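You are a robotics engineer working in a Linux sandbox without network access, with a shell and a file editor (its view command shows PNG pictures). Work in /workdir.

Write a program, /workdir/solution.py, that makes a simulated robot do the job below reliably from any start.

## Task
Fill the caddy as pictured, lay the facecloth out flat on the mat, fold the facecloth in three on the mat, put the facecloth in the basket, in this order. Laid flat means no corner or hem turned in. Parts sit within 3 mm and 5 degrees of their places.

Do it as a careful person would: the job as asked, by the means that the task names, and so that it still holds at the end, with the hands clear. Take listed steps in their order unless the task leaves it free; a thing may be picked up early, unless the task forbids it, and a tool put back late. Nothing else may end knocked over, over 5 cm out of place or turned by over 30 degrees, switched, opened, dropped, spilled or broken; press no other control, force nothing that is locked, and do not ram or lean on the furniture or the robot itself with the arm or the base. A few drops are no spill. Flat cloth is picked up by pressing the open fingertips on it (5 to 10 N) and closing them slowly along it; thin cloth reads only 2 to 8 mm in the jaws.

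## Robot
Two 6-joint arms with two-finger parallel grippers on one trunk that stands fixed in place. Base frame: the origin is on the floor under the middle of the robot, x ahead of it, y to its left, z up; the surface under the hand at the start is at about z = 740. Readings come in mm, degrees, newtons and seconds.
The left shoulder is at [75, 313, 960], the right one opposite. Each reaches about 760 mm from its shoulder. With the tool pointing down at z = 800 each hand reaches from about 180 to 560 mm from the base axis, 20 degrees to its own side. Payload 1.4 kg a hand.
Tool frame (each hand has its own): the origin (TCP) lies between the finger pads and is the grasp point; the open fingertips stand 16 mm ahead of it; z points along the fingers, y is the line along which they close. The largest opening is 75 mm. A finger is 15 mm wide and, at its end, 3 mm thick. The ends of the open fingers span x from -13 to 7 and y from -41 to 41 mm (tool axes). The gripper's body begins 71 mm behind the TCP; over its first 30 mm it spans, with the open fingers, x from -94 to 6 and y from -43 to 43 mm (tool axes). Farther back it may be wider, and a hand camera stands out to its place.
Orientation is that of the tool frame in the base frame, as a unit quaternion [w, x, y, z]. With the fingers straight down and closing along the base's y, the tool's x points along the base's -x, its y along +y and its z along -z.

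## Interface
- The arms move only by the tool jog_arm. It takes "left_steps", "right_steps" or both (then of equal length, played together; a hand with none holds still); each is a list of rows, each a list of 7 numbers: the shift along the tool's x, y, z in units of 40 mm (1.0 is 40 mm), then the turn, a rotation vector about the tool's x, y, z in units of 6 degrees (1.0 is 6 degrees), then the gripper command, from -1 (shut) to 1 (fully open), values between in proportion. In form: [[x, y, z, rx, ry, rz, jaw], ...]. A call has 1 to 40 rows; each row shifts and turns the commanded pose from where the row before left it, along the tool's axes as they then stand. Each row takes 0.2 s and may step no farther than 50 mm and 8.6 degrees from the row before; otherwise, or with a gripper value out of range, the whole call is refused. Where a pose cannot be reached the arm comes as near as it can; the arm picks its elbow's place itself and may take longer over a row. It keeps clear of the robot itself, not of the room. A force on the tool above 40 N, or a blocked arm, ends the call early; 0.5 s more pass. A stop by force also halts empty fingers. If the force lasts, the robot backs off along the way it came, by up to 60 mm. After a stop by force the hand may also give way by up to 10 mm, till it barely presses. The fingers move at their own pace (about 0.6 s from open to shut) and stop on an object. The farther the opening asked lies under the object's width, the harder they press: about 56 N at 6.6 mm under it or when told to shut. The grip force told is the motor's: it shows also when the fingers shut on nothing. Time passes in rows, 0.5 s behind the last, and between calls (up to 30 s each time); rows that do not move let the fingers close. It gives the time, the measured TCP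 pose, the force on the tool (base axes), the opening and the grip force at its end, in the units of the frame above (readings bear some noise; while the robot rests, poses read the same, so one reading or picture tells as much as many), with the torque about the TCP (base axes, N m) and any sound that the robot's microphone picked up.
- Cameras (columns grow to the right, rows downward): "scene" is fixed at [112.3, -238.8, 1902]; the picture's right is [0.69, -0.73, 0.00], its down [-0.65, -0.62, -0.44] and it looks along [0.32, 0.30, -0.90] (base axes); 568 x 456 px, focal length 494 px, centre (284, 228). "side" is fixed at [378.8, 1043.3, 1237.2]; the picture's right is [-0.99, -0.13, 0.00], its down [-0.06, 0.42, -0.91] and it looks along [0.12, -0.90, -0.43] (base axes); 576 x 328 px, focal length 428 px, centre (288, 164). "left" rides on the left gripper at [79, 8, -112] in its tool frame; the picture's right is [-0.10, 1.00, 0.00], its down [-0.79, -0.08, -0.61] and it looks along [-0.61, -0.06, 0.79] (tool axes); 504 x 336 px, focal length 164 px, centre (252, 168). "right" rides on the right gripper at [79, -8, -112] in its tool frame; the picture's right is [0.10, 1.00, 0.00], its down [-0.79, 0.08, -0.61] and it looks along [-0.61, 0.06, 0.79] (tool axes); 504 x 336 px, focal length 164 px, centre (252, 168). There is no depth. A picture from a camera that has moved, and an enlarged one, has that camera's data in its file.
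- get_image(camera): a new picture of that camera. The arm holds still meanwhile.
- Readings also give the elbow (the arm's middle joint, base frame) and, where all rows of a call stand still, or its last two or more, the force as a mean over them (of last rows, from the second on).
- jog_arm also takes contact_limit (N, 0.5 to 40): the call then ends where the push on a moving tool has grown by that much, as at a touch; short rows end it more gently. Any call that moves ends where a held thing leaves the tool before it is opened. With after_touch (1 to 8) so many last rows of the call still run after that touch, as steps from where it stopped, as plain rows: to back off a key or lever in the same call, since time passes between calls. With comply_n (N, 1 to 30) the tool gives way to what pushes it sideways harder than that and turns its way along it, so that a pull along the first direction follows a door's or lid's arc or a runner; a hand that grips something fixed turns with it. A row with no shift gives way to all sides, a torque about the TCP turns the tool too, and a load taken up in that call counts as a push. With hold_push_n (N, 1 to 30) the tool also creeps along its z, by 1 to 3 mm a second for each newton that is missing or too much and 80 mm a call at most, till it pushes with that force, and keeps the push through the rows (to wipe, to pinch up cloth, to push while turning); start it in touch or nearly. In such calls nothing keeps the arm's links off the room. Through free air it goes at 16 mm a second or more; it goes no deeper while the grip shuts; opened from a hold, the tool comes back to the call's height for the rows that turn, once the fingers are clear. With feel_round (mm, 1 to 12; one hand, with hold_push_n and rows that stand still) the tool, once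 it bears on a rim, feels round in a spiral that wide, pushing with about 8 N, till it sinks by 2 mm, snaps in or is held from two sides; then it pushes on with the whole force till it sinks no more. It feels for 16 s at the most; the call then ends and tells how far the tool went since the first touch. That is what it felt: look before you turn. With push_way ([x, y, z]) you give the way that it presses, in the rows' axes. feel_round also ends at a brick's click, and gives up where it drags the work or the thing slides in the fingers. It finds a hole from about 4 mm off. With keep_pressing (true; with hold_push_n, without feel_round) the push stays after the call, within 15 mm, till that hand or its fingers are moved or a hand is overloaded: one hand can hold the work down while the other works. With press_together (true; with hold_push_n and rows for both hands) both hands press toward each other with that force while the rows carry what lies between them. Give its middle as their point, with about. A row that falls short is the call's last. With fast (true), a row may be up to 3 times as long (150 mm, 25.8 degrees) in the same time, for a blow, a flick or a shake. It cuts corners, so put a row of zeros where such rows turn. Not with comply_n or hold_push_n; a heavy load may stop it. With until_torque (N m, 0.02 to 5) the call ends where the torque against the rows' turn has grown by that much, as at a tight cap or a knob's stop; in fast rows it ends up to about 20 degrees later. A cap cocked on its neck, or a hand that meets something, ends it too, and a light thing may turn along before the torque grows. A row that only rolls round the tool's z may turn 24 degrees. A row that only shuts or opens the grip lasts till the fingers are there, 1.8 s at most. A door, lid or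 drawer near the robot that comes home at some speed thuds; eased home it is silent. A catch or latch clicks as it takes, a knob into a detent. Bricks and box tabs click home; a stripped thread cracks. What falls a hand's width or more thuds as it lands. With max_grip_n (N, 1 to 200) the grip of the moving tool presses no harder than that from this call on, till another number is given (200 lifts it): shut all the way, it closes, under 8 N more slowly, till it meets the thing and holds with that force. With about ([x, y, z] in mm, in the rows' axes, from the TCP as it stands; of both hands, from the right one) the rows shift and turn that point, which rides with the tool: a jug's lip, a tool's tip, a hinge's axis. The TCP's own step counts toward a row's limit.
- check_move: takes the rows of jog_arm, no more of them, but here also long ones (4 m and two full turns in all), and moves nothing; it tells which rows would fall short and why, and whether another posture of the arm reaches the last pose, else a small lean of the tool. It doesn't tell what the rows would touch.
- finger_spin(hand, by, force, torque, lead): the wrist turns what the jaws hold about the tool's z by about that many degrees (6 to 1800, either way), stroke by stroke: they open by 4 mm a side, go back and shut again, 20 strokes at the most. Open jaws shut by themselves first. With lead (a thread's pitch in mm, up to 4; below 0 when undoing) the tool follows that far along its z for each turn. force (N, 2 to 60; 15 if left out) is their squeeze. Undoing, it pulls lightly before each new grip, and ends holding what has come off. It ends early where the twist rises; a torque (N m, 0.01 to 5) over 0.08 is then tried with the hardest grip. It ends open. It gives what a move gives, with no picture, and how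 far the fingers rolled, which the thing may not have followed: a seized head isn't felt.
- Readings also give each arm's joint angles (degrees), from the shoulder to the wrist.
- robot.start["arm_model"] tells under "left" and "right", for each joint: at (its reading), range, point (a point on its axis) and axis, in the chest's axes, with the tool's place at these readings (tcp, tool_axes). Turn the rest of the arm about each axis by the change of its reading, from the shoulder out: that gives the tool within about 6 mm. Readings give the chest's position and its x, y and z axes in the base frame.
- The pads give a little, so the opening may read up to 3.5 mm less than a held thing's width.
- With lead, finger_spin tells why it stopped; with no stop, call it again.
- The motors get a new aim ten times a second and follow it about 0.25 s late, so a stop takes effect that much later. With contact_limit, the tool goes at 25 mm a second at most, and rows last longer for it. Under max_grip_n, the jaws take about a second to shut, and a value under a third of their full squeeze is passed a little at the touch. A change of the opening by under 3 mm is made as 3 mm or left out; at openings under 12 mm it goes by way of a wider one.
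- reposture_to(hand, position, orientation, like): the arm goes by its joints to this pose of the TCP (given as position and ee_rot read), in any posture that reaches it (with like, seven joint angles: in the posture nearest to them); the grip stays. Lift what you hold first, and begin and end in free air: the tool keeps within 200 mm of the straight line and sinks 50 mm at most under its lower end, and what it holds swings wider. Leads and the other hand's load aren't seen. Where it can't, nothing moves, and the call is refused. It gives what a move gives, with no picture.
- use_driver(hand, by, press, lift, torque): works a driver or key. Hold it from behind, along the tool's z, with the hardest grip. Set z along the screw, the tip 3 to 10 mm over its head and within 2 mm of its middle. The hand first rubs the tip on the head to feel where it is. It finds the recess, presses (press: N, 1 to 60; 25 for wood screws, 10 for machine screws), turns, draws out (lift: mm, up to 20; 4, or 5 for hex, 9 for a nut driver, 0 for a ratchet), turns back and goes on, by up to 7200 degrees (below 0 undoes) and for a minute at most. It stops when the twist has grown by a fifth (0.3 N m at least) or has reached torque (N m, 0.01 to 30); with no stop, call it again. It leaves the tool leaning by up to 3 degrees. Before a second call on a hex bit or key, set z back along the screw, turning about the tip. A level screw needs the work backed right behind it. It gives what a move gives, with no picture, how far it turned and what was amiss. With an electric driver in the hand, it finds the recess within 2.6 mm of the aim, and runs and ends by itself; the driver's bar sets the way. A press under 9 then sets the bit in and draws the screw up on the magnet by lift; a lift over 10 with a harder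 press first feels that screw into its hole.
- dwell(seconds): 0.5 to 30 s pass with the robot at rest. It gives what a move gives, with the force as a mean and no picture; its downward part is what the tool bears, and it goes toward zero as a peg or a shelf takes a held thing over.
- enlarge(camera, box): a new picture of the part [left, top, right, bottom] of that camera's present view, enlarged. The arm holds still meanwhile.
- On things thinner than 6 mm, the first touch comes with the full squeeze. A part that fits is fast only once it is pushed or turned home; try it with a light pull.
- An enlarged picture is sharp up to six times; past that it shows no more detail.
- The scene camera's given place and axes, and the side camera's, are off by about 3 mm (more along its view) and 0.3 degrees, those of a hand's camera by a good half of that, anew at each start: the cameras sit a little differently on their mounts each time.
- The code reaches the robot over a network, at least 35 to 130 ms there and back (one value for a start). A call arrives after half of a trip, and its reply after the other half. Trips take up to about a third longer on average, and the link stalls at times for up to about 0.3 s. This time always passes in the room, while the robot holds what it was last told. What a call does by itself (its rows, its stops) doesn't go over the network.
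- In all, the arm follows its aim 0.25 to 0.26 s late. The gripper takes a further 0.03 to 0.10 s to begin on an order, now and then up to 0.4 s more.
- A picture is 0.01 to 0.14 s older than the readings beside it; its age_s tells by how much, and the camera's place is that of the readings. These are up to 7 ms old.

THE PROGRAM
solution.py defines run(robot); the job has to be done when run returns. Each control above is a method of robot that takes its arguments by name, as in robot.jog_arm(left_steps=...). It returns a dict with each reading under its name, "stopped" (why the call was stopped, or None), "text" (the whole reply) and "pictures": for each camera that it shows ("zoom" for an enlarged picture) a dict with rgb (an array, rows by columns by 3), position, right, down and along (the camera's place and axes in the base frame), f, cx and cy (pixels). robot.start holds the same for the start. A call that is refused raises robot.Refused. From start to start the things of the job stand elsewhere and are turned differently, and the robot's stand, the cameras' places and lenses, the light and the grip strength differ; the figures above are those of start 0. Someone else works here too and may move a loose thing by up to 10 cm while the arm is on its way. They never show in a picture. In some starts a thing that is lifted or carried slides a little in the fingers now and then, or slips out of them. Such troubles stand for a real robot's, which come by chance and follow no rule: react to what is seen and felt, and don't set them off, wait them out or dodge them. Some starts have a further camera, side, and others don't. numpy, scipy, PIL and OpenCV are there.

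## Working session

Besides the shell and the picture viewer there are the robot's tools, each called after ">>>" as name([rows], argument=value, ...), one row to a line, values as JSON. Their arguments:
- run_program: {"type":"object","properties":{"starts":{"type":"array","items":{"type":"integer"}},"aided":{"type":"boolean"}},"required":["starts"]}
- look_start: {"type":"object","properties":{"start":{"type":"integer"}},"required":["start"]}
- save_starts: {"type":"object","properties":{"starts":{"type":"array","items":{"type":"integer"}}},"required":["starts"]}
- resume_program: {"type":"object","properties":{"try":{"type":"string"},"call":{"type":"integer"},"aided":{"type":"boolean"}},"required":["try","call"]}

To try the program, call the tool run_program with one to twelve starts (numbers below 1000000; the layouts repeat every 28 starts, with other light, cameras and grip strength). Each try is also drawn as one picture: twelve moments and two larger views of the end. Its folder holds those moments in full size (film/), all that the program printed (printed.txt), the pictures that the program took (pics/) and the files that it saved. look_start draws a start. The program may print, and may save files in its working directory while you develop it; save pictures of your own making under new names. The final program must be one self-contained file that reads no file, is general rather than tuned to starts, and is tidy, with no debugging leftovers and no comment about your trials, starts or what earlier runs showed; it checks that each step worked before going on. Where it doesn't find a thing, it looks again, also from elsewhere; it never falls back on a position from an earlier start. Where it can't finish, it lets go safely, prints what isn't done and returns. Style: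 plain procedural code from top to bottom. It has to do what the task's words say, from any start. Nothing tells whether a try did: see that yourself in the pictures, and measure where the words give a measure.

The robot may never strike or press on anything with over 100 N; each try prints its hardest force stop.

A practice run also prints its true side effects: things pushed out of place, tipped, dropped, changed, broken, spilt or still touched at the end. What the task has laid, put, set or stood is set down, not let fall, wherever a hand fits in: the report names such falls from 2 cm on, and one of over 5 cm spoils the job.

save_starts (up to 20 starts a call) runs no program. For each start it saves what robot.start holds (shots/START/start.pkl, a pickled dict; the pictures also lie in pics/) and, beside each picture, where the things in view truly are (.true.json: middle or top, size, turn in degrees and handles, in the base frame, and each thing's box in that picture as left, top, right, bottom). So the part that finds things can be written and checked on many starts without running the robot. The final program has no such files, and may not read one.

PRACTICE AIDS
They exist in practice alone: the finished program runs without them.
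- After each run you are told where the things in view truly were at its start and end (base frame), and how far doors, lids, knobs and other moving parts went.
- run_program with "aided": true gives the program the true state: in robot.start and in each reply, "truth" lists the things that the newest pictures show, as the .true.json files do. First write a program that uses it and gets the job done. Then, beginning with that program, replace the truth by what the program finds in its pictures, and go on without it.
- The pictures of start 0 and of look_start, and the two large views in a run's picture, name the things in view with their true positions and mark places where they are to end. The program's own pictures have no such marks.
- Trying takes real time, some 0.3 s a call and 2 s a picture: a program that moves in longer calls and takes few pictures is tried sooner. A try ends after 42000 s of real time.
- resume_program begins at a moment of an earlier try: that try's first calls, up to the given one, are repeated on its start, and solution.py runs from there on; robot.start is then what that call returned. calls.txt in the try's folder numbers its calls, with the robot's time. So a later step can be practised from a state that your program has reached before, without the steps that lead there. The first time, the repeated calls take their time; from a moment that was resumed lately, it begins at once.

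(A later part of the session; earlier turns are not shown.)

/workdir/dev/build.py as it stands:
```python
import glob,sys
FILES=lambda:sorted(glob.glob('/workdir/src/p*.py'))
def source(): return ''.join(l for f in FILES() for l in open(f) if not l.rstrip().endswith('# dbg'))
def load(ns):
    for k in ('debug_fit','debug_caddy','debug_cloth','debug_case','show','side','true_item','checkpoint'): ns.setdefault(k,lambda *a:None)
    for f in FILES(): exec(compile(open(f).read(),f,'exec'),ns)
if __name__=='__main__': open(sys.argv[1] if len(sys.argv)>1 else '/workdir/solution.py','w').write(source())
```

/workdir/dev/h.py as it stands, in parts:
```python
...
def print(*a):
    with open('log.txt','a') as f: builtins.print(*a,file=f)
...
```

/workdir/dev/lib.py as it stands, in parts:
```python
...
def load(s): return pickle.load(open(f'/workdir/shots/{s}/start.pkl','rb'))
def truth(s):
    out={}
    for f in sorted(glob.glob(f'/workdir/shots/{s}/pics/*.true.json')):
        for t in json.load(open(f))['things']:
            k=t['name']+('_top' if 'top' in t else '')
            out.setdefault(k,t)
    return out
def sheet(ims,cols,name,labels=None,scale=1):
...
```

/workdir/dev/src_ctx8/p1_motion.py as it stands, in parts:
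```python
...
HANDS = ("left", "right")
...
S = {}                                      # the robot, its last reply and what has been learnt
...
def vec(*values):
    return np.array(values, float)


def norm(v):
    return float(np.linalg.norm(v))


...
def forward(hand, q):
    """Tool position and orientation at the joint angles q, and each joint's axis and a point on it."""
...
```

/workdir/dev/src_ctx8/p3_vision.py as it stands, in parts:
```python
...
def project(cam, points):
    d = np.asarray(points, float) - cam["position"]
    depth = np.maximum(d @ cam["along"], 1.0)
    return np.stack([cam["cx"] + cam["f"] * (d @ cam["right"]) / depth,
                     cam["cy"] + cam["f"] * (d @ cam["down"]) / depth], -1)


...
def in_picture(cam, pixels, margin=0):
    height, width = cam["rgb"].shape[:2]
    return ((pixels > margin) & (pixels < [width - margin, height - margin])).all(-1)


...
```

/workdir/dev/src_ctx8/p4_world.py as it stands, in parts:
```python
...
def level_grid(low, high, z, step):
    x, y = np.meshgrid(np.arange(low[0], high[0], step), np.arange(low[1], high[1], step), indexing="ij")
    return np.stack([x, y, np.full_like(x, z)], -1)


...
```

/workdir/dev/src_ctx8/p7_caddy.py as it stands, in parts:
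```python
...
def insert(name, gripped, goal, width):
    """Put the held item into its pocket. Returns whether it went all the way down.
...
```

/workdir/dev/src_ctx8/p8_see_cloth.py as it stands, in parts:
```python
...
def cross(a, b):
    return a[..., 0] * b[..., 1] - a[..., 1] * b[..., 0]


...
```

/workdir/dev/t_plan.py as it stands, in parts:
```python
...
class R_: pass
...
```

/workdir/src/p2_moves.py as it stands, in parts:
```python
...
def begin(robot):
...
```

```bash
cd /workdir; ls runs/030_start1016 runs/030_start1016/pics; cat runs/030_start1016/calls.txt; cat src/p4_world.py
```

```text
runs/030_start1016:
calls.txt
film
film.png
pics
printed.txt
solution.py

runs/030_start1016/pics:
000_left.json
000_left.png
000_right.json
000_right.png
000_scene.json
000_scene.png
000_side.json
000_side.png
002_scene.json
002_scene.png
004_left.json
004_left.png
007_zoom.json
007_zoom.png
008_scene.json
008_scene.png
010_left.json
010_left.png
013_zoom.json
013_zoom.png
015_right.json
015_right.png
1 3.8 s jog_arm
2 3.8 s get_image
3 7.5 s jog_arm
4 7.5 s get_image
5 11.1 s jog_arm
6 11.2 s enlarge
7 11.3 s get_image
8 14.1 s jog_arm
9 14.1 s get_image
10 16.7 s jog_arm
11 16.9 s enlarge
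12 21.0 s jog_arm
13 21.1 s get_image
14 25.0 s jog_arm


# ---------------------------------------------------------------- the mat and the caddy as landmarks

MAT_SIZE, MAT_TOP = (340.0, 350.0), TABLE + 4
CADDY_SIZE, CADDY_TOP = (66.0, 170.0), TABLE + 28
POCKETS = {"shampoo": (62.0, 30.0, None), "lotion": (21.0, 30.0, None),
           "soap": (-19.0, 52.0, 20.0), "dental kit": (-60.0, 27.0, 22.0)}
MAT_EDGE, CADDY_EDGE, POCKET_EDGE = 0, 1, 2
MAT_EDGES = np.concatenate(rectangle(*MAT_SIZE, MAT_TOP, 7))
CADDY_EDGES = np.concatenate(rectangle(*CADDY_SIZE, CADDY_TOP, 4))
POCKET_EDGES = np.concatenate([circle(a / 2, CADDY_TOP, 36, y) if b is None
                               else np.concatenate(rectangle(a, b, CADDY_TOP, 2.6, y)) for y, a, b in POCKETS.values()])


def landmark_score(kinds, inner, outer, step):
    """Edge strength for the green mat on the table, the caddy's top, and its dark pockets; about 1 is clear."""
    lighter = lightness(step)
    mat = lighter / 0.1 * ramp(greenness(inner), 0.03, 0.12) * ramp(-greenness(outer), -0.12, -0.06) \
        * ramp(lightness(outer), 0.35, 0.55) * ramp(-yellowness(outer), -0.25, -0.15)
    on_top = ramp(yellowness(inner), 0.08, 0.18) * ramp(lightness(inner), 0.35, 0.55) * ramp(greenness(inner), -0.3, -0.2)
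    rim = (np.abs(lighter) / 0.15 + np.maximum(0, step[..., 2] - step[..., 1]) / 0.08) * on_top \
        * ramp(lightness(outer), 0.15, 0.25)
    pocket = lighter / 0.12 * ramp(yellowness(outer), 0.08, 0.18) * ramp(greenness(outer), -0.3, -0.2) \
        * ramp(lightness(outer) / (lightness(inner) + 0.01), 1.15, 1.5) * ramp(yellowness(inner), 0.0, 0.1)
    return np.where(kinds == MAT_EDGE, mat, np.where(kinds == CADDY_EDGE, rim, pocket))


def landmark_edges(cam, mat=None, caddy=None):
    """Edges of the mat and the caddy, each given as (x, y, yaw), as this camera sees them."""
    edges, kinds = [], []
    if mat is not None:
        e = posed(MAT_EDGES, at(mat, 0), turn(mat[2]))
        facing = (np.cross(e[:, 1], UP) * (cam["position"] - e[:, 0])).sum(1) > 0
        e[facing, 0, 2] = TABLE
        edges.append(e)
        kinds.append(np.full(len(e), MAT_EDGE))
    if caddy is not None:
        for kind, local in ((CADDY_EDGE, CADDY_EDGES), (POCKET_EDGE, POCKET_EDGES)):
            edges.append(posed(local, at(caddy, 0), turn(caddy[2])))
            kinds.append(np.full(len(local), kind))
    edges = np.concatenate(edges)
    return cam, edges, np.concatenate(kinds), (edges[:, 0] - cam["position"]) @ cam["along"] > 30


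def nudged(cam, x, pivot):
    """The camera shifted by x[:3] (mm) and turned about the pivot by x[3:] (degrees)."""
    Q = rot(np.radians(x[3:6]))
    return placed(cam, pivot + x[:3] + Q @ (cam["position"] - pivot), Q @ camera_axes(cam))


# ---------------------------------------------------------------- looking

def scene_view(points=None):
    """A new scene picture, enlarged round the points if any are given, with the camera's place put right."""
    if points is None:
        cam = S["robot"].get_image(camera="scene")["pictures"]["scene"]
    else:
        cam = enlarged("scene", S["scene"], points)
    return placed(cam, S["scene"]["position"], camera_axes(S["scene"]))


def enlarged(name, cam, points):
    size = vec(*cam["rgb"].shape[1::-1])
    uv = project(cam, points)
    low = np.clip(uv.min(0) - 3, 0, size - 24)
    high = np.clip(uv.max(0) + 3, low + 24, size)
    return S["robot"].enlarge(camera=name, box=[int(v) for v in (*low, *high)])["pictures"]["zoom"]


def block(centre, half_x, half_y, top=TABLE, yaw=0.0):
    corners = np.array([[a * half_x, b * half_y, z] for a in (-1, 1) for b in (-1, 1) for z in (TABLE, top)])
    return corners @ turn(yaw).T + at(centre, 0)


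def level_grid(low, high, z, step):
    x, y = np.meshgrid(np.arange(low[0], high[0], step), np.arange(low[1], high[1], step), indexing="ij")
    return np.stack([x, y, np.full_like(x, z)], -1)


def from_above(cam, image, grid):
    uv = project(cam, grid)
    return sample(image, uv) * in_picture(cam, uv)[..., None]


def best_matches(evidence, grid, template, half, yaws, count=1):
    """Slide and turn template(x, y), which is 1 where evidence is expected and -1 where not. Gives (score, pose)s."""
    step = grid[1, 0, 0] - grid[0, 0, 0]
    axis = np.arange(-int(half / step), int(half / step) + 1) * step
    x, y = np.meshgrid(axis, axis, indexing="ij")
    found = []
    for yaw in yaws:
        c, s = direction(yaw)
        kernel = template(c * x + s * y, c * y - s * x).astype(np.float32)
        fit = cv2.filter2D(evidence.astype(np.float32), -1, kernel / kernel.clip(0).sum(), borderType=cv2.BORDER_CONSTANT)
        index = np.unravel_index(fit.argmax(), fit.shape)
        found.append((float(fit[index]), vec(*grid[index][:2], yaw)))
    return sorted(found, key=lambda match: -match[0])[:count]


def slab(x, y, size, margin):
    """A template: 1 on a rectangle, -1 on a margin round it."""
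    out = np.maximum(np.abs(x) - size[0] / 2, np.abs(y) - size[1] / 2)
    return (out < 0) * 2.0 - (out < margin)


def guess_mat(cam):
    grid = level_grid((150, -500), (900, 500), MAT_TOP, 5)
    colours = from_above(cam, balanced(cam), grid)
    green = (greenness(colours) > 0.15) & (lightness(colours) < 0.8) & (yellowness(colours) < 0.25)
    score, pose = best_matches(green, grid, lambda x, y: slab(x, y, MAT_SIZE, 30), 290, range(-45, 45, 3))[0]
    return pose if score > 0.3 else None


def fit_mat(cam, guess):
    """The mat's pose and, from its known size, a better place for the camera."""
    def model(x):
        return landmark_edges(nudged(cam, x, cam["position"]), mat=x[6:])

    x, _, found, _ = fit_edges(balanced(cam), model, np.r_[np.zeros(6), guess], [2, 2, 5, 0.2, 0.2, 0.2, 60, 60, 10],
                               [24, 12, 6, 3, 2], landmark_score)
    return (x[6:], model(x)[0]) if found.sum() > 60 else (None, cam)


def guess_caddy(cam):
    def template(x, y):
        shape = slab(x, y, CADDY_SIZE, 12)
        for centre, a, b in POCKETS.values():
            shape[np.hypot(x, y - centre) < a / 2 if b is None else slab(x, y - centre, (a, b), 0) > 0] = -1
        return shape

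    grid = level_grid((200, -100), (850, 750), CADDY_TOP, 2.5)
    colours = from_above(cam, balanced(cam), grid)
    stone = ramp(yellowness(colours), 0.1, 0.2) * ramp(greenness(colours), -0.3, -0.15) * ramp(lightness(colours), 0.55, 0.8)
    return [pose for score, pose in best_matches(stone, grid, template, 110, range(-180, 180, 6), 8) if score > 0.25]


def fit_caddy(cam, guesses):
    image, best, most = balanced(cam), None, 110
    for guess in guesses:
        x, _, found, _ = fit_edges(image, lambda x: landmark_edges(cam, caddy=x), guess, [20, 20, 10],
                                   [16, 8, 4, 2, 2], landmark_score)
        if found.sum() > most:
            best, most = x, found.sum()
    return best


def views_of(place, enlarge=()):
    """Pictures of this place, taken as they are asked for: from the scene camera, then from each hand held high.

    The scene camera's is the whole view, or one enlarged round each set of points given.
    """
    park()
    for points in enlarge or [None]:
        yield scene_view(points)
    for hand in sorted(HANDS, key=lambda hand: -SIDE[hand] * place[1]):
        toward = unit(from_shoulder(hand, place))
        P = at(place[:2] - toward * max(150, norm(from_shoulder(hand, place)) - 330), 980)
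        move({hand: [(P, attitude(heading(toward), 15))]}, straight=False, still=1)
        cam = hand_view(hand)
        park([hand])
        yield cam


def find_mat():
    S["scene"] = S["start"]["pictures"]["scene"]
    for cam in views_of(vec(480, 0)):
        guess = guess_mat(cam)
        if guess is not None:
            S["mat"], cam = fit_mat(scene_view(block(guess, 195, 200, yaw=guess[2])), guess)
            if S["mat"] is not None:
                S["scene"] = placed(S["scene"], cam["position"], camera_axes(cam))
                return True
    return False


def find_caddy():
    """Find the caddy, or see whether it is still where it was."""
    def closely(guesses):
        return fit_caddy(scene_view(block(guesses[0], 70, 115, yaw=guesses[0][2])), guesses) if guesses else None

    park()
    seen = None if S["caddy"] is None else closely([S["caddy"]])
    for cam in views_of(S["mat"][:2] + [80, 300]) if seen is None else []:
        seen = closely(guess_caddy(cam))
        if seen is not None:
            break
    if seen is not None and (S["caddy"] is None or norm(seen - S["caddy"]) > 2):
        S["caddy"] = seen
    print("caddy", seen)  # dbg
    return seen is not None


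def hand_view(hand, points=None):
    """A picture from the hand, enlarged round the points if any are given, placed as the arm model has it."""
    P, error = reading(hand)[0], hand_error(hand, angles(hand), camera=True)
    if points is None:
        cam = S["robot"].get_image(camera=hand)["pictures"][hand]
    else:
        cam = enlarged(hand, nudged(carried_camera(hand), error, P), points)
    return nudged(cam, error, P)


def carried_camera(hand):
    """The hand's camera where the present readings put it."""
    start = S["start"]
    cam = start["pictures"][hand]
    P, R = reading(hand)
    Q = R @ Rotation.from_quat(np.roll(start[hand + "_ee_rot"], -1)).as_matrix().T
    return placed(cam, P + Q @ (cam["position"] - start[hand + "_position"]), Q @ camera_axes(cam))


def sight_landmarks(hand, wide=False):
    """Look from the hand, measure where it is from the mat and the caddy, and learn from that."""
    cam = S["wide view"] = S["robot"].get_image(camera=hand)["pictures"][hand]
    image, P, q = balanced(cam), reading(hand)[0], angles(hand)
    expected = hand_error(hand, q, camera=True)

    def model(x):
        return landmark_edges(nudged(cam, x, P), S["mat"], S["caddy"])

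    starts = [expected]
    if wide:
        blurred = cv2.GaussianBlur(image, (0, 0), 1.5)
        turns = np.stack(np.meshgrid(*[np.arange(-6, 7, 3.0)] * 3), -1).reshape(-1, 3)
        starts = sorted((expected + np.r_[0, 0, 0, t] for t in turns),
                        key=lambda x: -edge_support(blurred, *model(x), landmark_score, 4))[:3]
    fits = [fit_edges(image, model, x, [12, 12, 12, 4, 4, 4], [12, 8, 5, 3, 2, 2] if wide else [6, 4, 3, 2, 2],
                      landmark_score, expected) for x in starts]
    x, _, found, covariance = max(fits, key=lambda fit: fit[2].sum())
    if found.sum() >= 90:
        learn_error(hand, q, x, covariance)
    return found.sum() >= 90


def calibrate(hand):
    """Learn the arm's errors by looking at the mat and the caddy from several poses over the table."""
    side, good = SIDE[hand], 0
    views = [(-150, 150, 200, -35, 10), (-40, 20, 170, 25, 28), (-110, 0, 140, -45, 5), (-60, 190, 140, -10, 25)]
    for dx, dy, height, swivel, pitch in views + [(dx - 30, dy + 30, h + 40, 0, p + 10) for dx, dy, h, _, p in views]:
        P = at(S["mat"][:2] + [dx, side * dy], TABLE + height)
        leans = [attitude(heading(from_shoulder(hand, P)) + side * swivel, pitch + more) for more in range(0, 31, 5)]
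        R = next((R for R in leans if reachable(hand, [(P, R)])), None)
        if R is not None and good < 4:
            move({hand: [(P, R)]}, straight=False, still=1)
            good += sight_landmarks(hand, wide=good < 2)
    return good >= 2
```

View /workdir/runs/030_start1021/film.png

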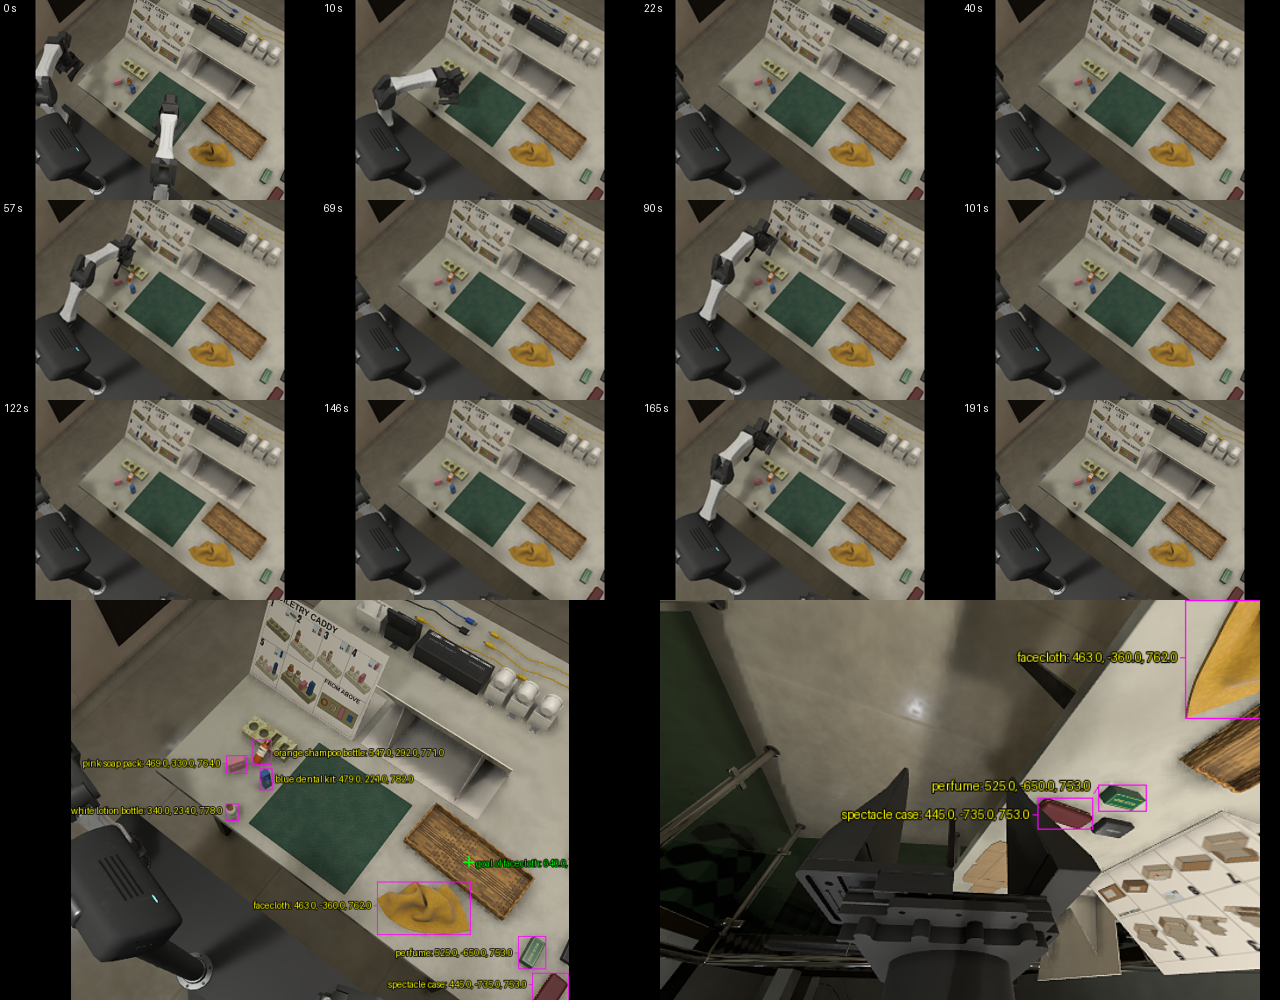

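```bash
cd /workdir && cat > dev/pics.py <<'EOF'
# sheet of a run's own pictures: pics.py RUNDIR cols width n1 n2 ... (or a-b)
import sys,os; sys.path.insert(0,'/workdir/dev')
from lib import *
d=glob.glob(f'/workdir/runs/{sys.argv[1]}*')[0]; cols,w=int(sys.argv[2]),int(sys.argv[3]); want=set()
for a in sys.argv[4:]:
    r=list(map(int,a.split('-'))); want|=set(range(r[0],r[-1]+1))
ims=[];lab=[]
for f in sorted(glob.glob(d+'/pics/*.png')):
    b=os.path.basename(f)
    if int(b.split('_')[0]) in want:
        im=Image.open(f).convert('RGB'); im.thumbnail((w,int(w*0.8))); ims.append(np.array(im)); lab.append(b[:-4])
sheet(ims,cols,'/workdir/v/'+os.environ.get('OUT','a')+'.png',lab)
EOF
ls runs/030_start1021/pics | grep png | tr '\n' ' '; sed -n 18,62p runs/030_start1021/calls.txt | tr '\n' ';'; OUT=b python3 dev/pics.py 030_start1016 3 500 2-13
```

```text
000_left.png 000_right.png 000_scene.png 000_side.png 002_scene.png 003_zoom.png 004_scene.png 005_zoom.png 006_zoom.png 009_left.png 011_left.png 014_left.png 016_left.png 020_right.png 023_right.png 025_right.png 028_right.png 030_zoom.png 031_zoom.png 032_zoom.png 037_left.png 038_zoom.png 051_zoom.png 052_zoom.png 053_zoom.png 055_zoom.png 056_zoom.png 057_zoom.png 058_zoom.png 059_zoom.png 060_zoom.png 061_zoom.png 064_left.png 067_zoom.png 068_zoom.png 069_zoom.png 070_zoom.png 073_left.png 075_zoom.png 079_left.png 080_zoom.png 085_left.png 086_zoom.png 090_zoom.png 091_zoom.png 092_zoom.png 094_left.png 097_zoom.png 101_left.png 102_zoom.png 105_zoom.png 106_zoom.png 107_zoom.png 109_zoom.png 112_left.png 113_zoom.png 118_left.png 119_zoom.png 123_zoom.png 124_zoom.png 125_zoom.png 127_left.png 130_zoom.png 131_zoom.png 132_zoom.png 133_zoom.png 135_left.png 138_zoom.png 139_zoom.png 140_zoom.png 141_zoom.png 142_zoom.png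 143_zoom.png 144_zoom.png 145_zoom.png 149_left.png 150_zoom.png 154_left.png 155_zoom.png 159_zoom.png 160_zoom.png 161_zoom.png 162_zoom.png 165_left.png 166_zoom.png 18 28.6 s jog_arm;19 28.8 s get_image;20 31.8 s jog_arm;21 32.0 s get_image;22 34.5 s jog_arm;23 34.6 s get_image;24 38.1 s jog_arm;25 38.3 s enlarge;26 38.5 s enlarge;27 39.6 s enlarge;28 44.9 s jog_arm;29 46.2 s jog_arm;30 46.4 s get_image;31 46.6 s enlarge;32 47.5 s jog_arm;33 48.4 s jog_arm;34 49.3 s jog_arm;35 50.9 s jog_arm;36 51.8 s jog_arm;37 52.7 s jog_arm;38 54.8 s jog_arm;39 57.4 s jog_arm;40 58.3 s jog_arm;41 61.7 s jog_arm;42 61.8 s enlarge;43 62.0 s enlarge;44 63.3 s enlarge;45 64.2 s enlarge;46 65.0 s enlarge;47 65.1 s enlarge;48 65.9 s enlarge;49 67.2 s enlarge;50 67.5 s enlarge;51 68.9 s enlarge;52 72.1 s jog_arm;53 72.3 s get_image;54 75.2 s jog_arm;55 75.8 s enlarge;56 76.5 s enlarge;57 76.8 s enlarge;58 78.2 s enlarge;59 81.5 s jog_arm;60 81.6 s get_image;61 84.5 s jog_arm;62 85.1 s enlarge;
```

View /workdir/v/b.png

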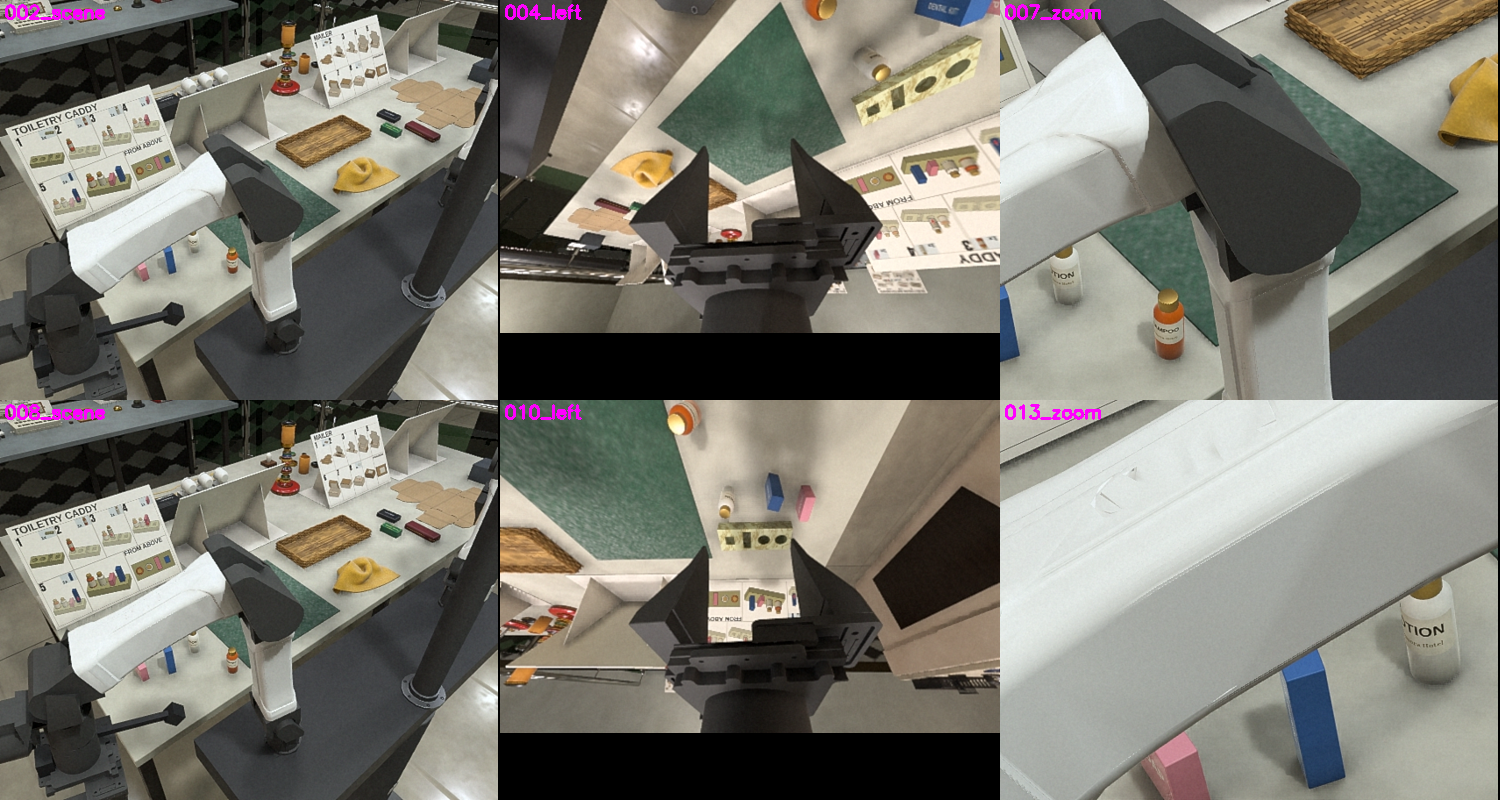

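```bash
cd /workdir && cat > dev/cams.py <<'EOF'
import glob,json,numpy as np,re
seen={}
for f in glob.glob('/workdir/runs/*/pics/000_scene.json')+glob.glob('/workdir/shots/*/pics/000_scene.json'):
    s=int(re.search(r'(?:start|shots/)(\d+)',f)[1]); j=json.load(open(f)); seen[s]=j
print(len(seen), list(j.keys()))
rows=sorted(((np.degrees(np.arctan2(j['along'][1],j['along'][0])),s,j) for s,j in seen.items()),key=lambda r:r[0])
print(' | '.join(f"{s} {np.round(j['position'],-1).astype(int).tolist()} az{a:.0f} el{np.degrees(np.arcsin(-j['along'][2])):.0f}" for a,s,j in rows))
EOF
python3 dev/cams.py; ls shots | wc -l
```

```text
85 ['position', 'right', 'down', 'along', 'f', 'cx', 'cy', 'age_s']
256 [700, 30, 1920] az-175 el71 | 300 [620, 130, 2340] az-171 el85 | 4 [720, 60, 1910] az-170 el71 | 15 [740, 80, 1910] az-166 el72 | 26 [720, 180, 1930] az-158 el76 | 284 [560, 200, 2300] az-158 el82 | 1012 [480, 150, 1960] az-151 el83 | 1017 [480, 150, 2350] az-144 el85 | 18 [540, 240, 1960] az-138 el77 | 23 [490, 270, 1930] az-125 el79 | 1014 [490, 290, 1930] az-119 el77 | 8 [470, 280, 1950] az-111 el79 | 36 [410, 210, 2330] az-98 el84 | 9 [470, 210, 1990] az-63 el86 | 261 [340, 270, 2330] az-59 el87 | 37 [270, 400, 1930] az-53 el74 | 1019 [300, 410, 1910] az-47 el70 | 1016 [-200, 590, 1550] az-39 el41 | 14 [120, 290, 2250] az-35 el74 | 189 [290, 220, 1920] az-31 el71 | 27 [220, 300, 1970] az-30 el77 | 197 [340, 90, 1950] az-26 el80 | 273 [350, 80, 1960] az-23 el79 | 257 [50, 200, 2240] az-22 el70 | 32 [-90, 260, 2230] az-20 el71 | 29 [230, 90, 1930] az-18 el76 | 21 [160, 110, 1910] az-18 el71 | 3 [200, 50, 1970] az-9 el78 | 245 [150, 40, 1920] az-7 el72 | 11 [40, 110, 2280] az-6 el73 | 17 [190, 100, 1980] az-3 el80 | 1020 [440, 180, 1970] az-2 el88 | 305 [150, 100, 2320] az0 el79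 | 38 [130, 30, 1930] az2 el74 | 187 [180, 0, 1950] az6 el74 | 289 [250, 200, 1980] az7 el82 | 271 [210, -20, 1960] az7 el75 | 1001 [310, -30, 1970] az8 el79 | 281 [100, -80, 2270] az9 el73 | 252 [250, 10, 1970] az11 el80 | 7 [240, 30, 1970] az11 el78 | 173 [140, -90, 1930] az11 el71 | 274 [190, -50, 1940] az13 el75 | 259 [240, 10, 1970] az16 el77 | 24 [160, -70, 1930] az17 el70 | 262 [240, -10, 1960] az17 el78 | 34 [-90, -190, 2240] az18 el64 | 5 [70, -200, 2270] az22 el70 | 20 [70, -120, 2300] az22 el71 | 1 [230, -120, 1940] az23 el74 | 10 [140, -190, 1920] az28 el67 | 19 [290, -80, 1980] az28 el77 | 192 [270, -90, 1960] az29 el76 | 304 [320, -60, 1970] az29 el79 | 33 [-10, -320, 2230] az29 el65 | 276 [120, -200, 1910] az30 el66 | 217 [140, -210, 1910] az31 el67 | 120 [40, -240, 1920] az31 el65 | 28 [240, -30, 1970] az32 el75 | 1018 [130, -180, 1920] az32 el66 | 285 [110, -280, 1900] az33 el65 | 1015 [190, -100, 1950] az35 el69 | 13 [230, -160, 1960] az36 el71 | 35 [220, -90, 1960] az37 el70 | 1023 [120, -230, 1940] az37 el67 | 1021 [20, -330, 2250] az37 el66 | 299 [210, -260, 1940] az40 el69 | 293 [100, -300, 1900] az40 el62 | 253 [300, -200, 1950] az42 el75 | 0 [110, -240, 1900] az43 el64 | 6 [170, -230, 1940] az44 el69 | 30 [130, -330, 1920] az44 el67 | 31 [150, -350, 1940] az44 el68 | 12 [120, -210, 1920] az46 el66 | 25 [220, -170, 1960] az47 el69 | 301 [280, -350, 1930] az48 el68 | 1013 [210, -430, 1890] az51 el64 | 282 [220, -410, 1920] az60 el68 | 287 [460, -60, 1990] az76 el82 | 277 [490, -30, 1990] az92 el82 | 1022 [460, -150, 1980] az94 el83 | 2 [790, -390, 2280] az131 el71 | 16 [810, -200, 1900] az144 el67 | 39 [700, -30, 1980] az146 el76 | 22 [860, -90, 1890] az165 el67
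41
```

>>> save_starts(starts=[1016,2000,2001,2002,2003,2004,2005,2006,2007,2008,2009,2010,2011,2012,2013,2014,2015,2016,2017,2018])

```text
shots/1016: start.pkl, pics/000_scene.true.json, pics/000_right.true.json, pics/000_left.true.json, pics/000_side.true.json
shots/2000: start.pkl, pics/000_scene.true.json, pics/000_right.true.json, pics/000_left.true.json, pics/000_side.true.json
shots/2001: start.pkl, pics/000_scene.true.json, pics/000_right.true.json, pics/000_left.true.json, pics/000_side.true.json
shots/2002: start.pkl, pics/000_scene.true.json, pics/000_right.true.json, pics/000_left.true.json, pics/000_side.true.json
shots/2003: start.pkl, pics/000_scene.true.json, pics/000_right.true.json, pics/000_left.true.json, pics/000_side.true.json
shots/2004: start.pkl, pics/000_scene.true.json, pics/000_right.true.json, pics/000_left.true.json, pics/000_side.true.json
shots/2005: start.pkl, pics/000_scene.true.json, pics/000_right.true.json, pics/000_left.true.json, pics/000_side.true.json
shots/2006: start.pkl, pics/000_scene.true.json, pics/000_right.true.json, pics/000_left.true.json, pics/000_side.true.json
shots/2007: start.pkl, pics/000_scene.true.json, pics/000_right.true.json, pics/000_left.true.json, pics/000_side.true.json
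shots/2008: start.pkl, pics/000_scene.true.json, pics/000_right.true.json, pics/000_left.true.json, pics/000_side.true.json
shots/2009: start.pkl, pics/000_scene.true.json, pics/000_right.true.json, pics/000_left.true.json, pics/000_side.true.json
shots/2010: start.pkl, pics/000_scene.true.json, pics/000_right.true.json, pics/000_left.true.json, pics/000_side.true.json
shots/2011: start.pkl, pics/000_scene.true.json, pics/000_right.true.json, pics/000_left.true.json, pics/000_side.true.json
shots/2012: start.pkl, pics/000_scene.true.json, pics/000_right.true.json, pics/000_left.true.json, pics/000_side.true.json
shots/2013: start.pkl, pics/000_scene.true.json, pics/000_right.true.json, pics/000_left.true.json, pics/000_side.true.json
shots/2014: start.pkl, pics/000_scene.true.json, pics/000_right.true.json, pics/000_left.true.json, pics/000_side.true.json
shots/2015: start.pkl, pics/000_scene.true.json, pics/000_right.true.json, pics/000_left.true.json, pics/000_side.true.json
shots/2016: start.pkl, pics/000_scene.true.json, pics/000_right.true.json, pics/000_left.true.json, pics/000_side.true.json
shots/2017: start.pkl, pics/000_scene.true.json, pics/000_right.true.json, pics/000_left.true.json, pics/000_side.true.json
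shots/2018: start.pkl, pics/000_scene.true.json, pics/000_right.true.json, pics/000_left.true.json, pics/000_side.true.json
```

>>> save_starts(starts=[3001,13002,23003,33004,43005,53006,63007,73008,83009,93010,103011,203012,303013,403014,503015,603016,703017,803018,903019,953020])

```text
shots/3001: start.pkl, pics/000_scene.true.json, pics/000_right.true.json, pics/000_left.true.json, pics/000_side.true.json
shots/13002: start.pkl, pics/000_scene.true.json, pics/000_right.true.json, pics/000_left.true.json, pics/000_side.true.json
shots/23003: start.pkl, pics/000_scene.true.json, pics/000_right.true.json, pics/000_left.true.json, pics/000_side.true.json
shots/33004: start.pkl, pics/000_scene.true.json, pics/000_right.true.json, pics/000_left.true.json, pics/000_side.true.json
shots/43005: start.pkl, pics/000_scene.true.json, pics/000_right.true.json, pics/000_left.true.json, pics/000_side.true.json
shots/53006: start.pkl, pics/000_scene.true.json, pics/000_right.true.json, pics/000_left.true.json, pics/000_side.true.json
shots/63007: start.pkl, pics/000_scene.true.json, pics/000_right.true.json, pics/000_left.true.json, pics/000_side.true.json
shots/73008: start.pkl, pics/000_scene.true.json, pics/000_right.true.json, pics/000_left.true.json, pics/000_side.true.json
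shots/83009: start.pkl, pics/000_scene.true.json, pics/000_right.true.json, pics/000_left.true.json, pics/000_side.true.json
shots/93010: start.pkl, pics/000_scene.true.json, pics/000_right.true.json, pics/000_left.true.json, pics/000_side.true.json
shots/103011: start.pkl, pics/000_scene.true.json, pics/000_right.true.json, pics/000_left.true.json, pics/000_side.true.json
shots/203012: start.pkl, pics/000_scene.true.json, pics/000_right.true.json, pics/000_left.true.json, pics/000_side.true.json
shots/303013: start.pkl, pics/000_scene.true.json, pics/000_right.true.json, pics/000_left.true.json, pics/000_side.true.json
shots/403014: start.pkl, pics/000_scene.true.json, pics/000_right.true.json, pics/000_left.true.json, pics/000_side.true.json
shots/503015: start.pkl, pics/000_scene.true.json, pics/000_right.true.json, pics/000_left.true.json, pics/000_side.true.json
shots/603016: start.pkl, pics/000_scene.true.json, pics/000_right.true.json, pics/000_left.true.json, pics/000_side.true.json
shots/703017: start.pkl, pics/000_scene.true.json, pics/000_right.true.json, pics/000_left.true.json, pics/000_side.true.json
shots/803018: start.pkl, pics/000_scene.true.json, pics/000_right.true.json, pics/000_left.true.json, pics/000_side.true.json
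shots/903019: start.pkl, pics/000_scene.true.json, pics/000_right.true.json, pics/000_left.true.json, pics/000_side.true.json
shots/953020: start.pkl, pics/000_scene.true.json, pics/000_right.true.json, pics/000_left.true.json, pics/000_side.true.json
```

>>> save_starts(starts=[40,41,42,43,44,45,46,47,48,49,50,51,52,53,54,55,56,57,58,59])

```text
shots/40: start.pkl, pics/000_scene.true.json, pics/000_right.true.json, pics/000_left.true.json, pics/000_side.true.json
shots/41: start.pkl, pics/000_scene.true.json, pics/000_right.true.json, pics/000_left.true.json, pics/000_side.true.json
shots/42: start.pkl, pics/000_scene.true.json, pics/000_right.true.json, pics/000_left.true.json, pics/000_side.true.json
shots/43: start.pkl, pics/000_scene.true.json, pics/000_right.true.json, pics/000_left.true.json, pics/000_side.true.json
shots/44: start.pkl, pics/000_scene.true.json, pics/000_right.true.json, pics/000_left.true.json, pics/000_side.true.json
shots/45: start.pkl, pics/000_scene.true.json, pics/000_right.true.json, pics/000_left.true.json, pics/000_side.true.json
shots/46: start.pkl, pics/000_scene.true.json, pics/000_right.true.json, pics/000_left.true.json, pics/000_side.true.json
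shots/47: start.pkl, pics/000_scene.true.json, pics/000_right.true.json, pics/000_left.true.json, pics/000_side.true.json
shots/48: start.pkl, pics/000_scene.true.json, pics/000_right.true.json, pics/000_left.true.json, pics/000_side.true.json
shots/49: start.pkl, pics/000_scene.true.json, pics/000_right.true.json, pics/000_left.true.json, pics/000_side.true.json
shots/50: start.pkl, pics/000_scene.true.json, pics/000_right.true.json, pics/000_left.true.json, pics/000_side.true.json
shots/51: start.pkl, pics/000_scene.true.json, pics/000_right.true.json, pics/000_left.true.json, pics/000_side.true.json
shots/52: start.pkl, pics/000_scene.true.json, pics/000_right.true.json, pics/000_left.true.json, pics/000_side.true.json
shots/53: start.pkl, pics/000_scene.true.json, pics/000_right.true.json, pics/000_left.true.json, pics/000_side.true.json
shots/54: start.pkl, pics/000_scene.true.json, pics/000_right.true.json, pics/000_left.true.json, pics/000_side.true.json
shots/55: start.pkl, pics/000_scene.true.json, pics/000_right.true.json, pics/000_left.true.json, pics/000_side.true.json
shots/56: start.pkl, pics/000_scene.true.json, pics/000_right.true.json, pics/000_left.true.json, pics/000_side.true.json
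shots/57: start.pkl, pics/000_scene.true.json, pics/000_right.true.json, pics/000_left.true.json, pics/000_side.true.json
shots/58: start.pkl, pics/000_scene.true.json, pics/000_right.true.json, pics/000_left.true.json, pics/000_side.true.json
shots/59: start.pkl, pics/000_scene.true.json, pics/000_right.true.json, pics/000_left.true.json, pics/000_side.true.json
```

>>> save_starts(starts=[60,61,62,63,64,65,66,67,68,69,70,71,72,73,74,75,76,77,78,79])

```text
shots/60: start.pkl, pics/000_scene.true.json, pics/000_right.true.json, pics/000_left.true.json, pics/000_side.true.json
shots/61: start.pkl, pics/000_scene.true.json, pics/000_right.true.json, pics/000_left.true.json, pics/000_side.true.json
shots/62: start.pkl, pics/000_scene.true.json, pics/000_right.true.json, pics/000_left.true.json, pics/000_side.true.json
shots/63: start.pkl, pics/000_scene.true.json, pics/000_right.true.json, pics/000_left.true.json, pics/000_side.true.json
shots/64: start.pkl, pics/000_scene.true.json, pics/000_right.true.json, pics/000_left.true.json, pics/000_side.true.json
shots/65: start.pkl, pics/000_scene.true.json, pics/000_right.true.json, pics/000_left.true.json, pics/000_side.true.json
shots/66: start.pkl, pics/000_scene.true.json, pics/000_right.true.json, pics/000_left.true.json, pics/000_side.true.json
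shots/67: start.pkl, pics/000_scene.true.json, pics/000_right.true.json, pics/000_left.true.json, pics/000_side.true.json
shots/68: start.pkl, pics/000_scene.true.json, pics/000_right.true.json, pics/000_left.true.json, pics/000_side.true.json
shots/69: start.pkl, pics/000_scene.true.json, pics/000_right.true.json, pics/000_left.true.json, pics/000_side.true.json
shots/70: start.pkl, pics/000_scene.true.json, pics/000_right.true.json, pics/000_left.true.json, pics/000_side.true.json
shots/71: start.pkl, pics/000_scene.true.json, pics/000_right.true.json, pics/000_left.true.json, pics/000_side.true.json
shots/72: start.pkl, pics/000_scene.true.json, pics/000_right.true.json, pics/000_left.true.json, pics/000_side.true.json
shots/73: start.pkl, pics/000_scene.true.json, pics/000_right.true.json, pics/000_left.true.json, pics/000_side.true.json
shots/74: start.pkl, pics/000_scene.true.json, pics/000_right.true.json, pics/000_left.true.json, pics/000_side.true.json
shots/75: start.pkl, pics/000_scene.true.json, pics/000_right.true.json, pics/000_left.true.json, pics/000_side.true.json
shots/76: start.pkl, pics/000_scene.true.json, pics/000_right.true.json, pics/000_left.true.json, pics/000_side.true.json
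shots/77: start.pkl, pics/000_scene.true.json, pics/000_right.true.json, pics/000_left.true.json, pics/000_side.true.json
shots/78: start.pkl, pics/000_scene.true.json, pics/000_right.true.json, pics/000_left.true.json, pics/000_side.true.json
shots/79: start.pkl, pics/000_scene.true.json, pics/000_right.true.json, pics/000_left.true.json, pics/000_side.true.json
```

>>> save_starts(starts=[80,81,82,83,84,85,86,87,88,89,90,91,92,93,94,95,96,97,98,99])

```text
shots/80: start.pkl, pics/000_scene.true.json, pics/000_right.true.json, pics/000_left.true.json, pics/000_side.true.json
shots/81: start.pkl, pics/000_scene.true.json, pics/000_right.true.json, pics/000_left.true.json, pics/000_side.true.json
shots/82: start.pkl, pics/000_scene.true.json, pics/000_right.true.json, pics/000_left.true.json, pics/000_side.true.json
shots/83: start.pkl, pics/000_scene.true.json, pics/000_right.true.json, pics/000_left.true.json, pics/000_side.true.json
shots/84: start.pkl, pics/000_scene.true.json, pics/000_right.true.json, pics/000_left.true.json, pics/000_side.true.json
shots/85: start.pkl, pics/000_scene.true.json, pics/000_right.true.json, pics/000_left.true.json, pics/000_side.true.json
shots/86: start.pkl, pics/000_scene.true.json, pics/000_right.true.json, pics/000_left.true.json, pics/000_side.true.json
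shots/87: start.pkl, pics/000_scene.true.json, pics/000_right.true.json, pics/000_left.true.json, pics/000_side.true.json
shots/88: start.pkl, pics/000_scene.true.json, pics/000_right.true.json, pics/000_left.true.json, pics/000_side.true.json
shots/89: start.pkl, pics/000_scene.true.json, pics/000_right.true.json, pics/000_left.true.json, pics/000_side.true.json
shots/90: start.pkl, pics/000_scene.true.json, pics/000_right.true.json, pics/000_left.true.json, pics/000_side.true.json
shots/91: start.pkl, pics/000_scene.true.json, pics/000_right.true.json, pics/000_left.true.json, pics/000_side.true.json
shots/92: start.pkl, pics/000_scene.true.json, pics/000_right.true.json, pics/000_left.true.json, pics/000_side.true.json
shots/93: start.pkl, pics/000_scene.true.json, pics/000_right.true.json, pics/000_left.true.json, pics/000_side.true.json
shots/94: start.pkl, pics/000_scene.true.json, pics/000_right.true.json, pics/000_left.true.json, pics/000_side.true.json
shots/95: start.pkl, pics/000_scene.true.json, pics/000_right.true.json, pics/000_left.true.json, pics/000_side.true.json
shots/96: start.pkl, pics/000_scene.true.json, pics/000_right.true.json, pics/000_left.true.json, pics/000_side.true.json
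shots/97: start.pkl, pics/000_scene.true.json, pics/000_right.true.json, pics/000_left.true.json, pics/000_side.true.json
shots/98: start.pkl, pics/000_scene.true.json, pics/000_right.true.json, pics/000_left.true.json, pics/000_side.true.json
shots/99: start.pkl, pics/000_scene.true.json, pics/000_right.true.json, pics/000_left.true.json, pics/000_side.true.json
```

```bash
cd /workdir; cat > dev/t_park.py <<'EOF'
import sys; sys.path.insert(0,'/workdir/dev')
from t_plan import *
import json,re,builtins
def clearance(hand,q,eye,pts):
    P,R,_,J=forward(hand,q)
    body=np.r_[np.linspace(J[1],J[2],6),np.linspace(J[2],J[3],6),np.linspace(J[3],P,6),[P+R@vec(79,0,-112)]]
    d=(pts-eye); d/=np.linalg.norm(d,axis=1)[:,None]
    return np.linalg.norm(np.cross((body-eye)[:,None],d),axis=-1).min(0)
if __name__=='__main__':
  rows=[]
  for d in glob.glob('/workdir/shots/*'):
    try: s=int(d.split('/')[-1])
    except: continue
    r=R_(); r.start=load(s); begin(r); cam=r.start['pictures']['scene']; m=truth(s%28)['mat_top']['top']; m=vec(*m[:2])
    areas={'items':level_grid(m+[-170,180],m+[121,481],760,30),'mat':level_grid(m-[200,200],m+[201,201],745,40),'right':level_grid(m+[-170,-570],m+[201,-199],745,40)}
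    out={}
    for k,g in areas.items():
        g=g.reshape(-1,3); c=np.minimum(*[clearance(h,vec(-75,5,104,62,90,0),cam['position'],g) for h in HANDS])
        out[k]=(round(c.min()),round(100*(c<50).mean()),round(100*(1-in_picture(cam,project(cam,g)).mean())))
    rows.append((min(v[0] for v in out.values()),s,np.round(cam['position'],-1).astype(int).tolist(),round(np.degrees(np.arcsin(-cam['along'][2]))),out))
  rows.sort(key=lambda r:r[0]); builtins.print(len(rows))
  for r in rows[:12]: builtins.print(*r)
  builtins.print('out of picture'); 
  for r in sorted(rows,key=lambda r:-max(v[2] for v in r[4].values()))[:6]: builtins.print(*r)
  builtins.print('low'); 
  for r in sorted(rows,key=lambda r:r[3])[:8]: builtins.print(*r)
  builtins.print(S['arm']['left']['range'].tolist(), S['arm']['left']['points'])
EOF
python3 dev/t_park.py
```

```text
141
3 1016 [-200, 590, 1550] 41 {'items': (3, 86, 0), 'mat': (3, 79, 0), 'right': (49, 2, 0)}
46 23003 [-190, -160, 2220] 64 {'items': (94, 0, 0), 'mat': (169, 0, 0), 'right': (46, 1, 0)}
52 32 [-90, 260, 2230] 71 {'items': (52, 0, 0), 'mat': (124, 0, 0), 'right': (84, 0, 0)}
65 71 [-90, -310, 2230] 65 {'items': (140, 0, 0), 'mat': (135, 0, 0), 'right': (65, 0, 0)}
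71 62 [-90, -260, 2230] 66 {'items': (134, 0, 0), 'mat': (152, 0, 0), 'right': (71, 0, 0)}
79 34 [-90, -190, 2240] 64 {'items': (126, 0, 0), 'mat': (172, 0, 0), 'right': (79, 0, 0)}
86 803018 [-10, -390, 2230] 65 {'items': (166, 0, 0), 'mat': (138, 0, 0), 'right': (86, 0, 1)}
96 120 [40, -240, 1920] 65 {'items': (165, 0, 0), 'mat': (164, 0, 0), 'right': (96, 0, 0)}
107 59 [70, -190, 1940] 69 {'items': (179, 0, 0), 'mat': (169, 0, 0), 'right': (107, 0, 0)}
113 64 [50, -280, 2290] 70 {'items': (171, 0, 0), 'mat': (176, 0, 0), 'right': (113, 0, 0)}
115 2003 [80, -250, 1920] 65 {'items': (179, 0, 0), 'mat': (174, 0, 0), 'right': (115, 0, 1)}
116 30 [130, -330, 1920] 67 {'items': (203, 0, 0), 'mat': (155, 0, 0), 'right': (116, 0, 0)}
out of picture
132 0 [110, -240, 1900] 64 {'items': (176, 0, 0), 'mat': (207, 0, 0), 'right': (132, 0, 6)}
186 91 [180, -250, 1920] 65 {'items': (231, 0, 0), 'mat': (245, 0, 0), 'right': (186, 0, 6)}
158 2000 [130, -140, 1940] 67 {'items': (166, 0, 0), 'mat': (201, 0, 0), 'right': (158, 0, 4)}
160 63007 [100, -190, 1910] 62 {'items': (198, 0, 0), 'mat': (237, 0, 0), 'right': (160, 0, 4)}
146 12 [120, -210, 1920] 66 {'items': (169, 0, 0), 'mat': (204, 0, 0), 'right': (146, 0, 3)}
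149 6 [170, -230, 1940] 69 {'items': (199, 0, 0), 'mat': (207, 0, 0), 'right': (149, 0, 3)}
low
3 1016 [-200, 590, 1550] 41 {'items': (3, 86, 0), 'mat': (3, 79, 0), 'right': (49, 2, 0)}
118 103011 [30, -140, 1930] 61 {'items': (128, 0, 0), 'mat': (185, 0, 0), 'right': (118, 0, 1)}
160 63007 [100, -190, 1910] 62 {'items': (198, 0, 0), 'mat': (237, 0, 0), 'right': (160, 0, 4)}
124 953020 [50, -180, 1910] 63 {'items': (143, 0, 0), 'mat': (192, 0, 0), 'right': (124, 0, 2)}
46 23003 [-190, -160, 2220] 64 {'items': (94, 0, 0), 'mat': (169, 0, 0), 'right': (46, 1, 0)}
79 34 [-90, -190, 2240] 64 {'items': (126, 0, 0), 'mat': (172, 0, 0), 'right': (79, 0, 0)}
132 0 [110, -240, 1900] 64 {'items': (176, 0, 0), 'mat': (207, 0, 0), 'right': (132, 0, 6)}
155 97 [150, -370, 1900] 64 {'items': (238, 0, 0), 'mat': (191, 0, 0), 'right': (155, 0, 1)}
[[-148.0, 173.0], [-88.0, 118.0], [2.0, 175.0], [-88.0, 88.0], [2.0, 178.0], [-118.0, 118.0]] [[  60.  300.  919.]
 [  76.  312.  960.]
 [  95.  325. 1223.]
 [ 299.  472. 1202.]
 [ 331.  496. 1128.]
 [ 298.  473. 1092.]]
```

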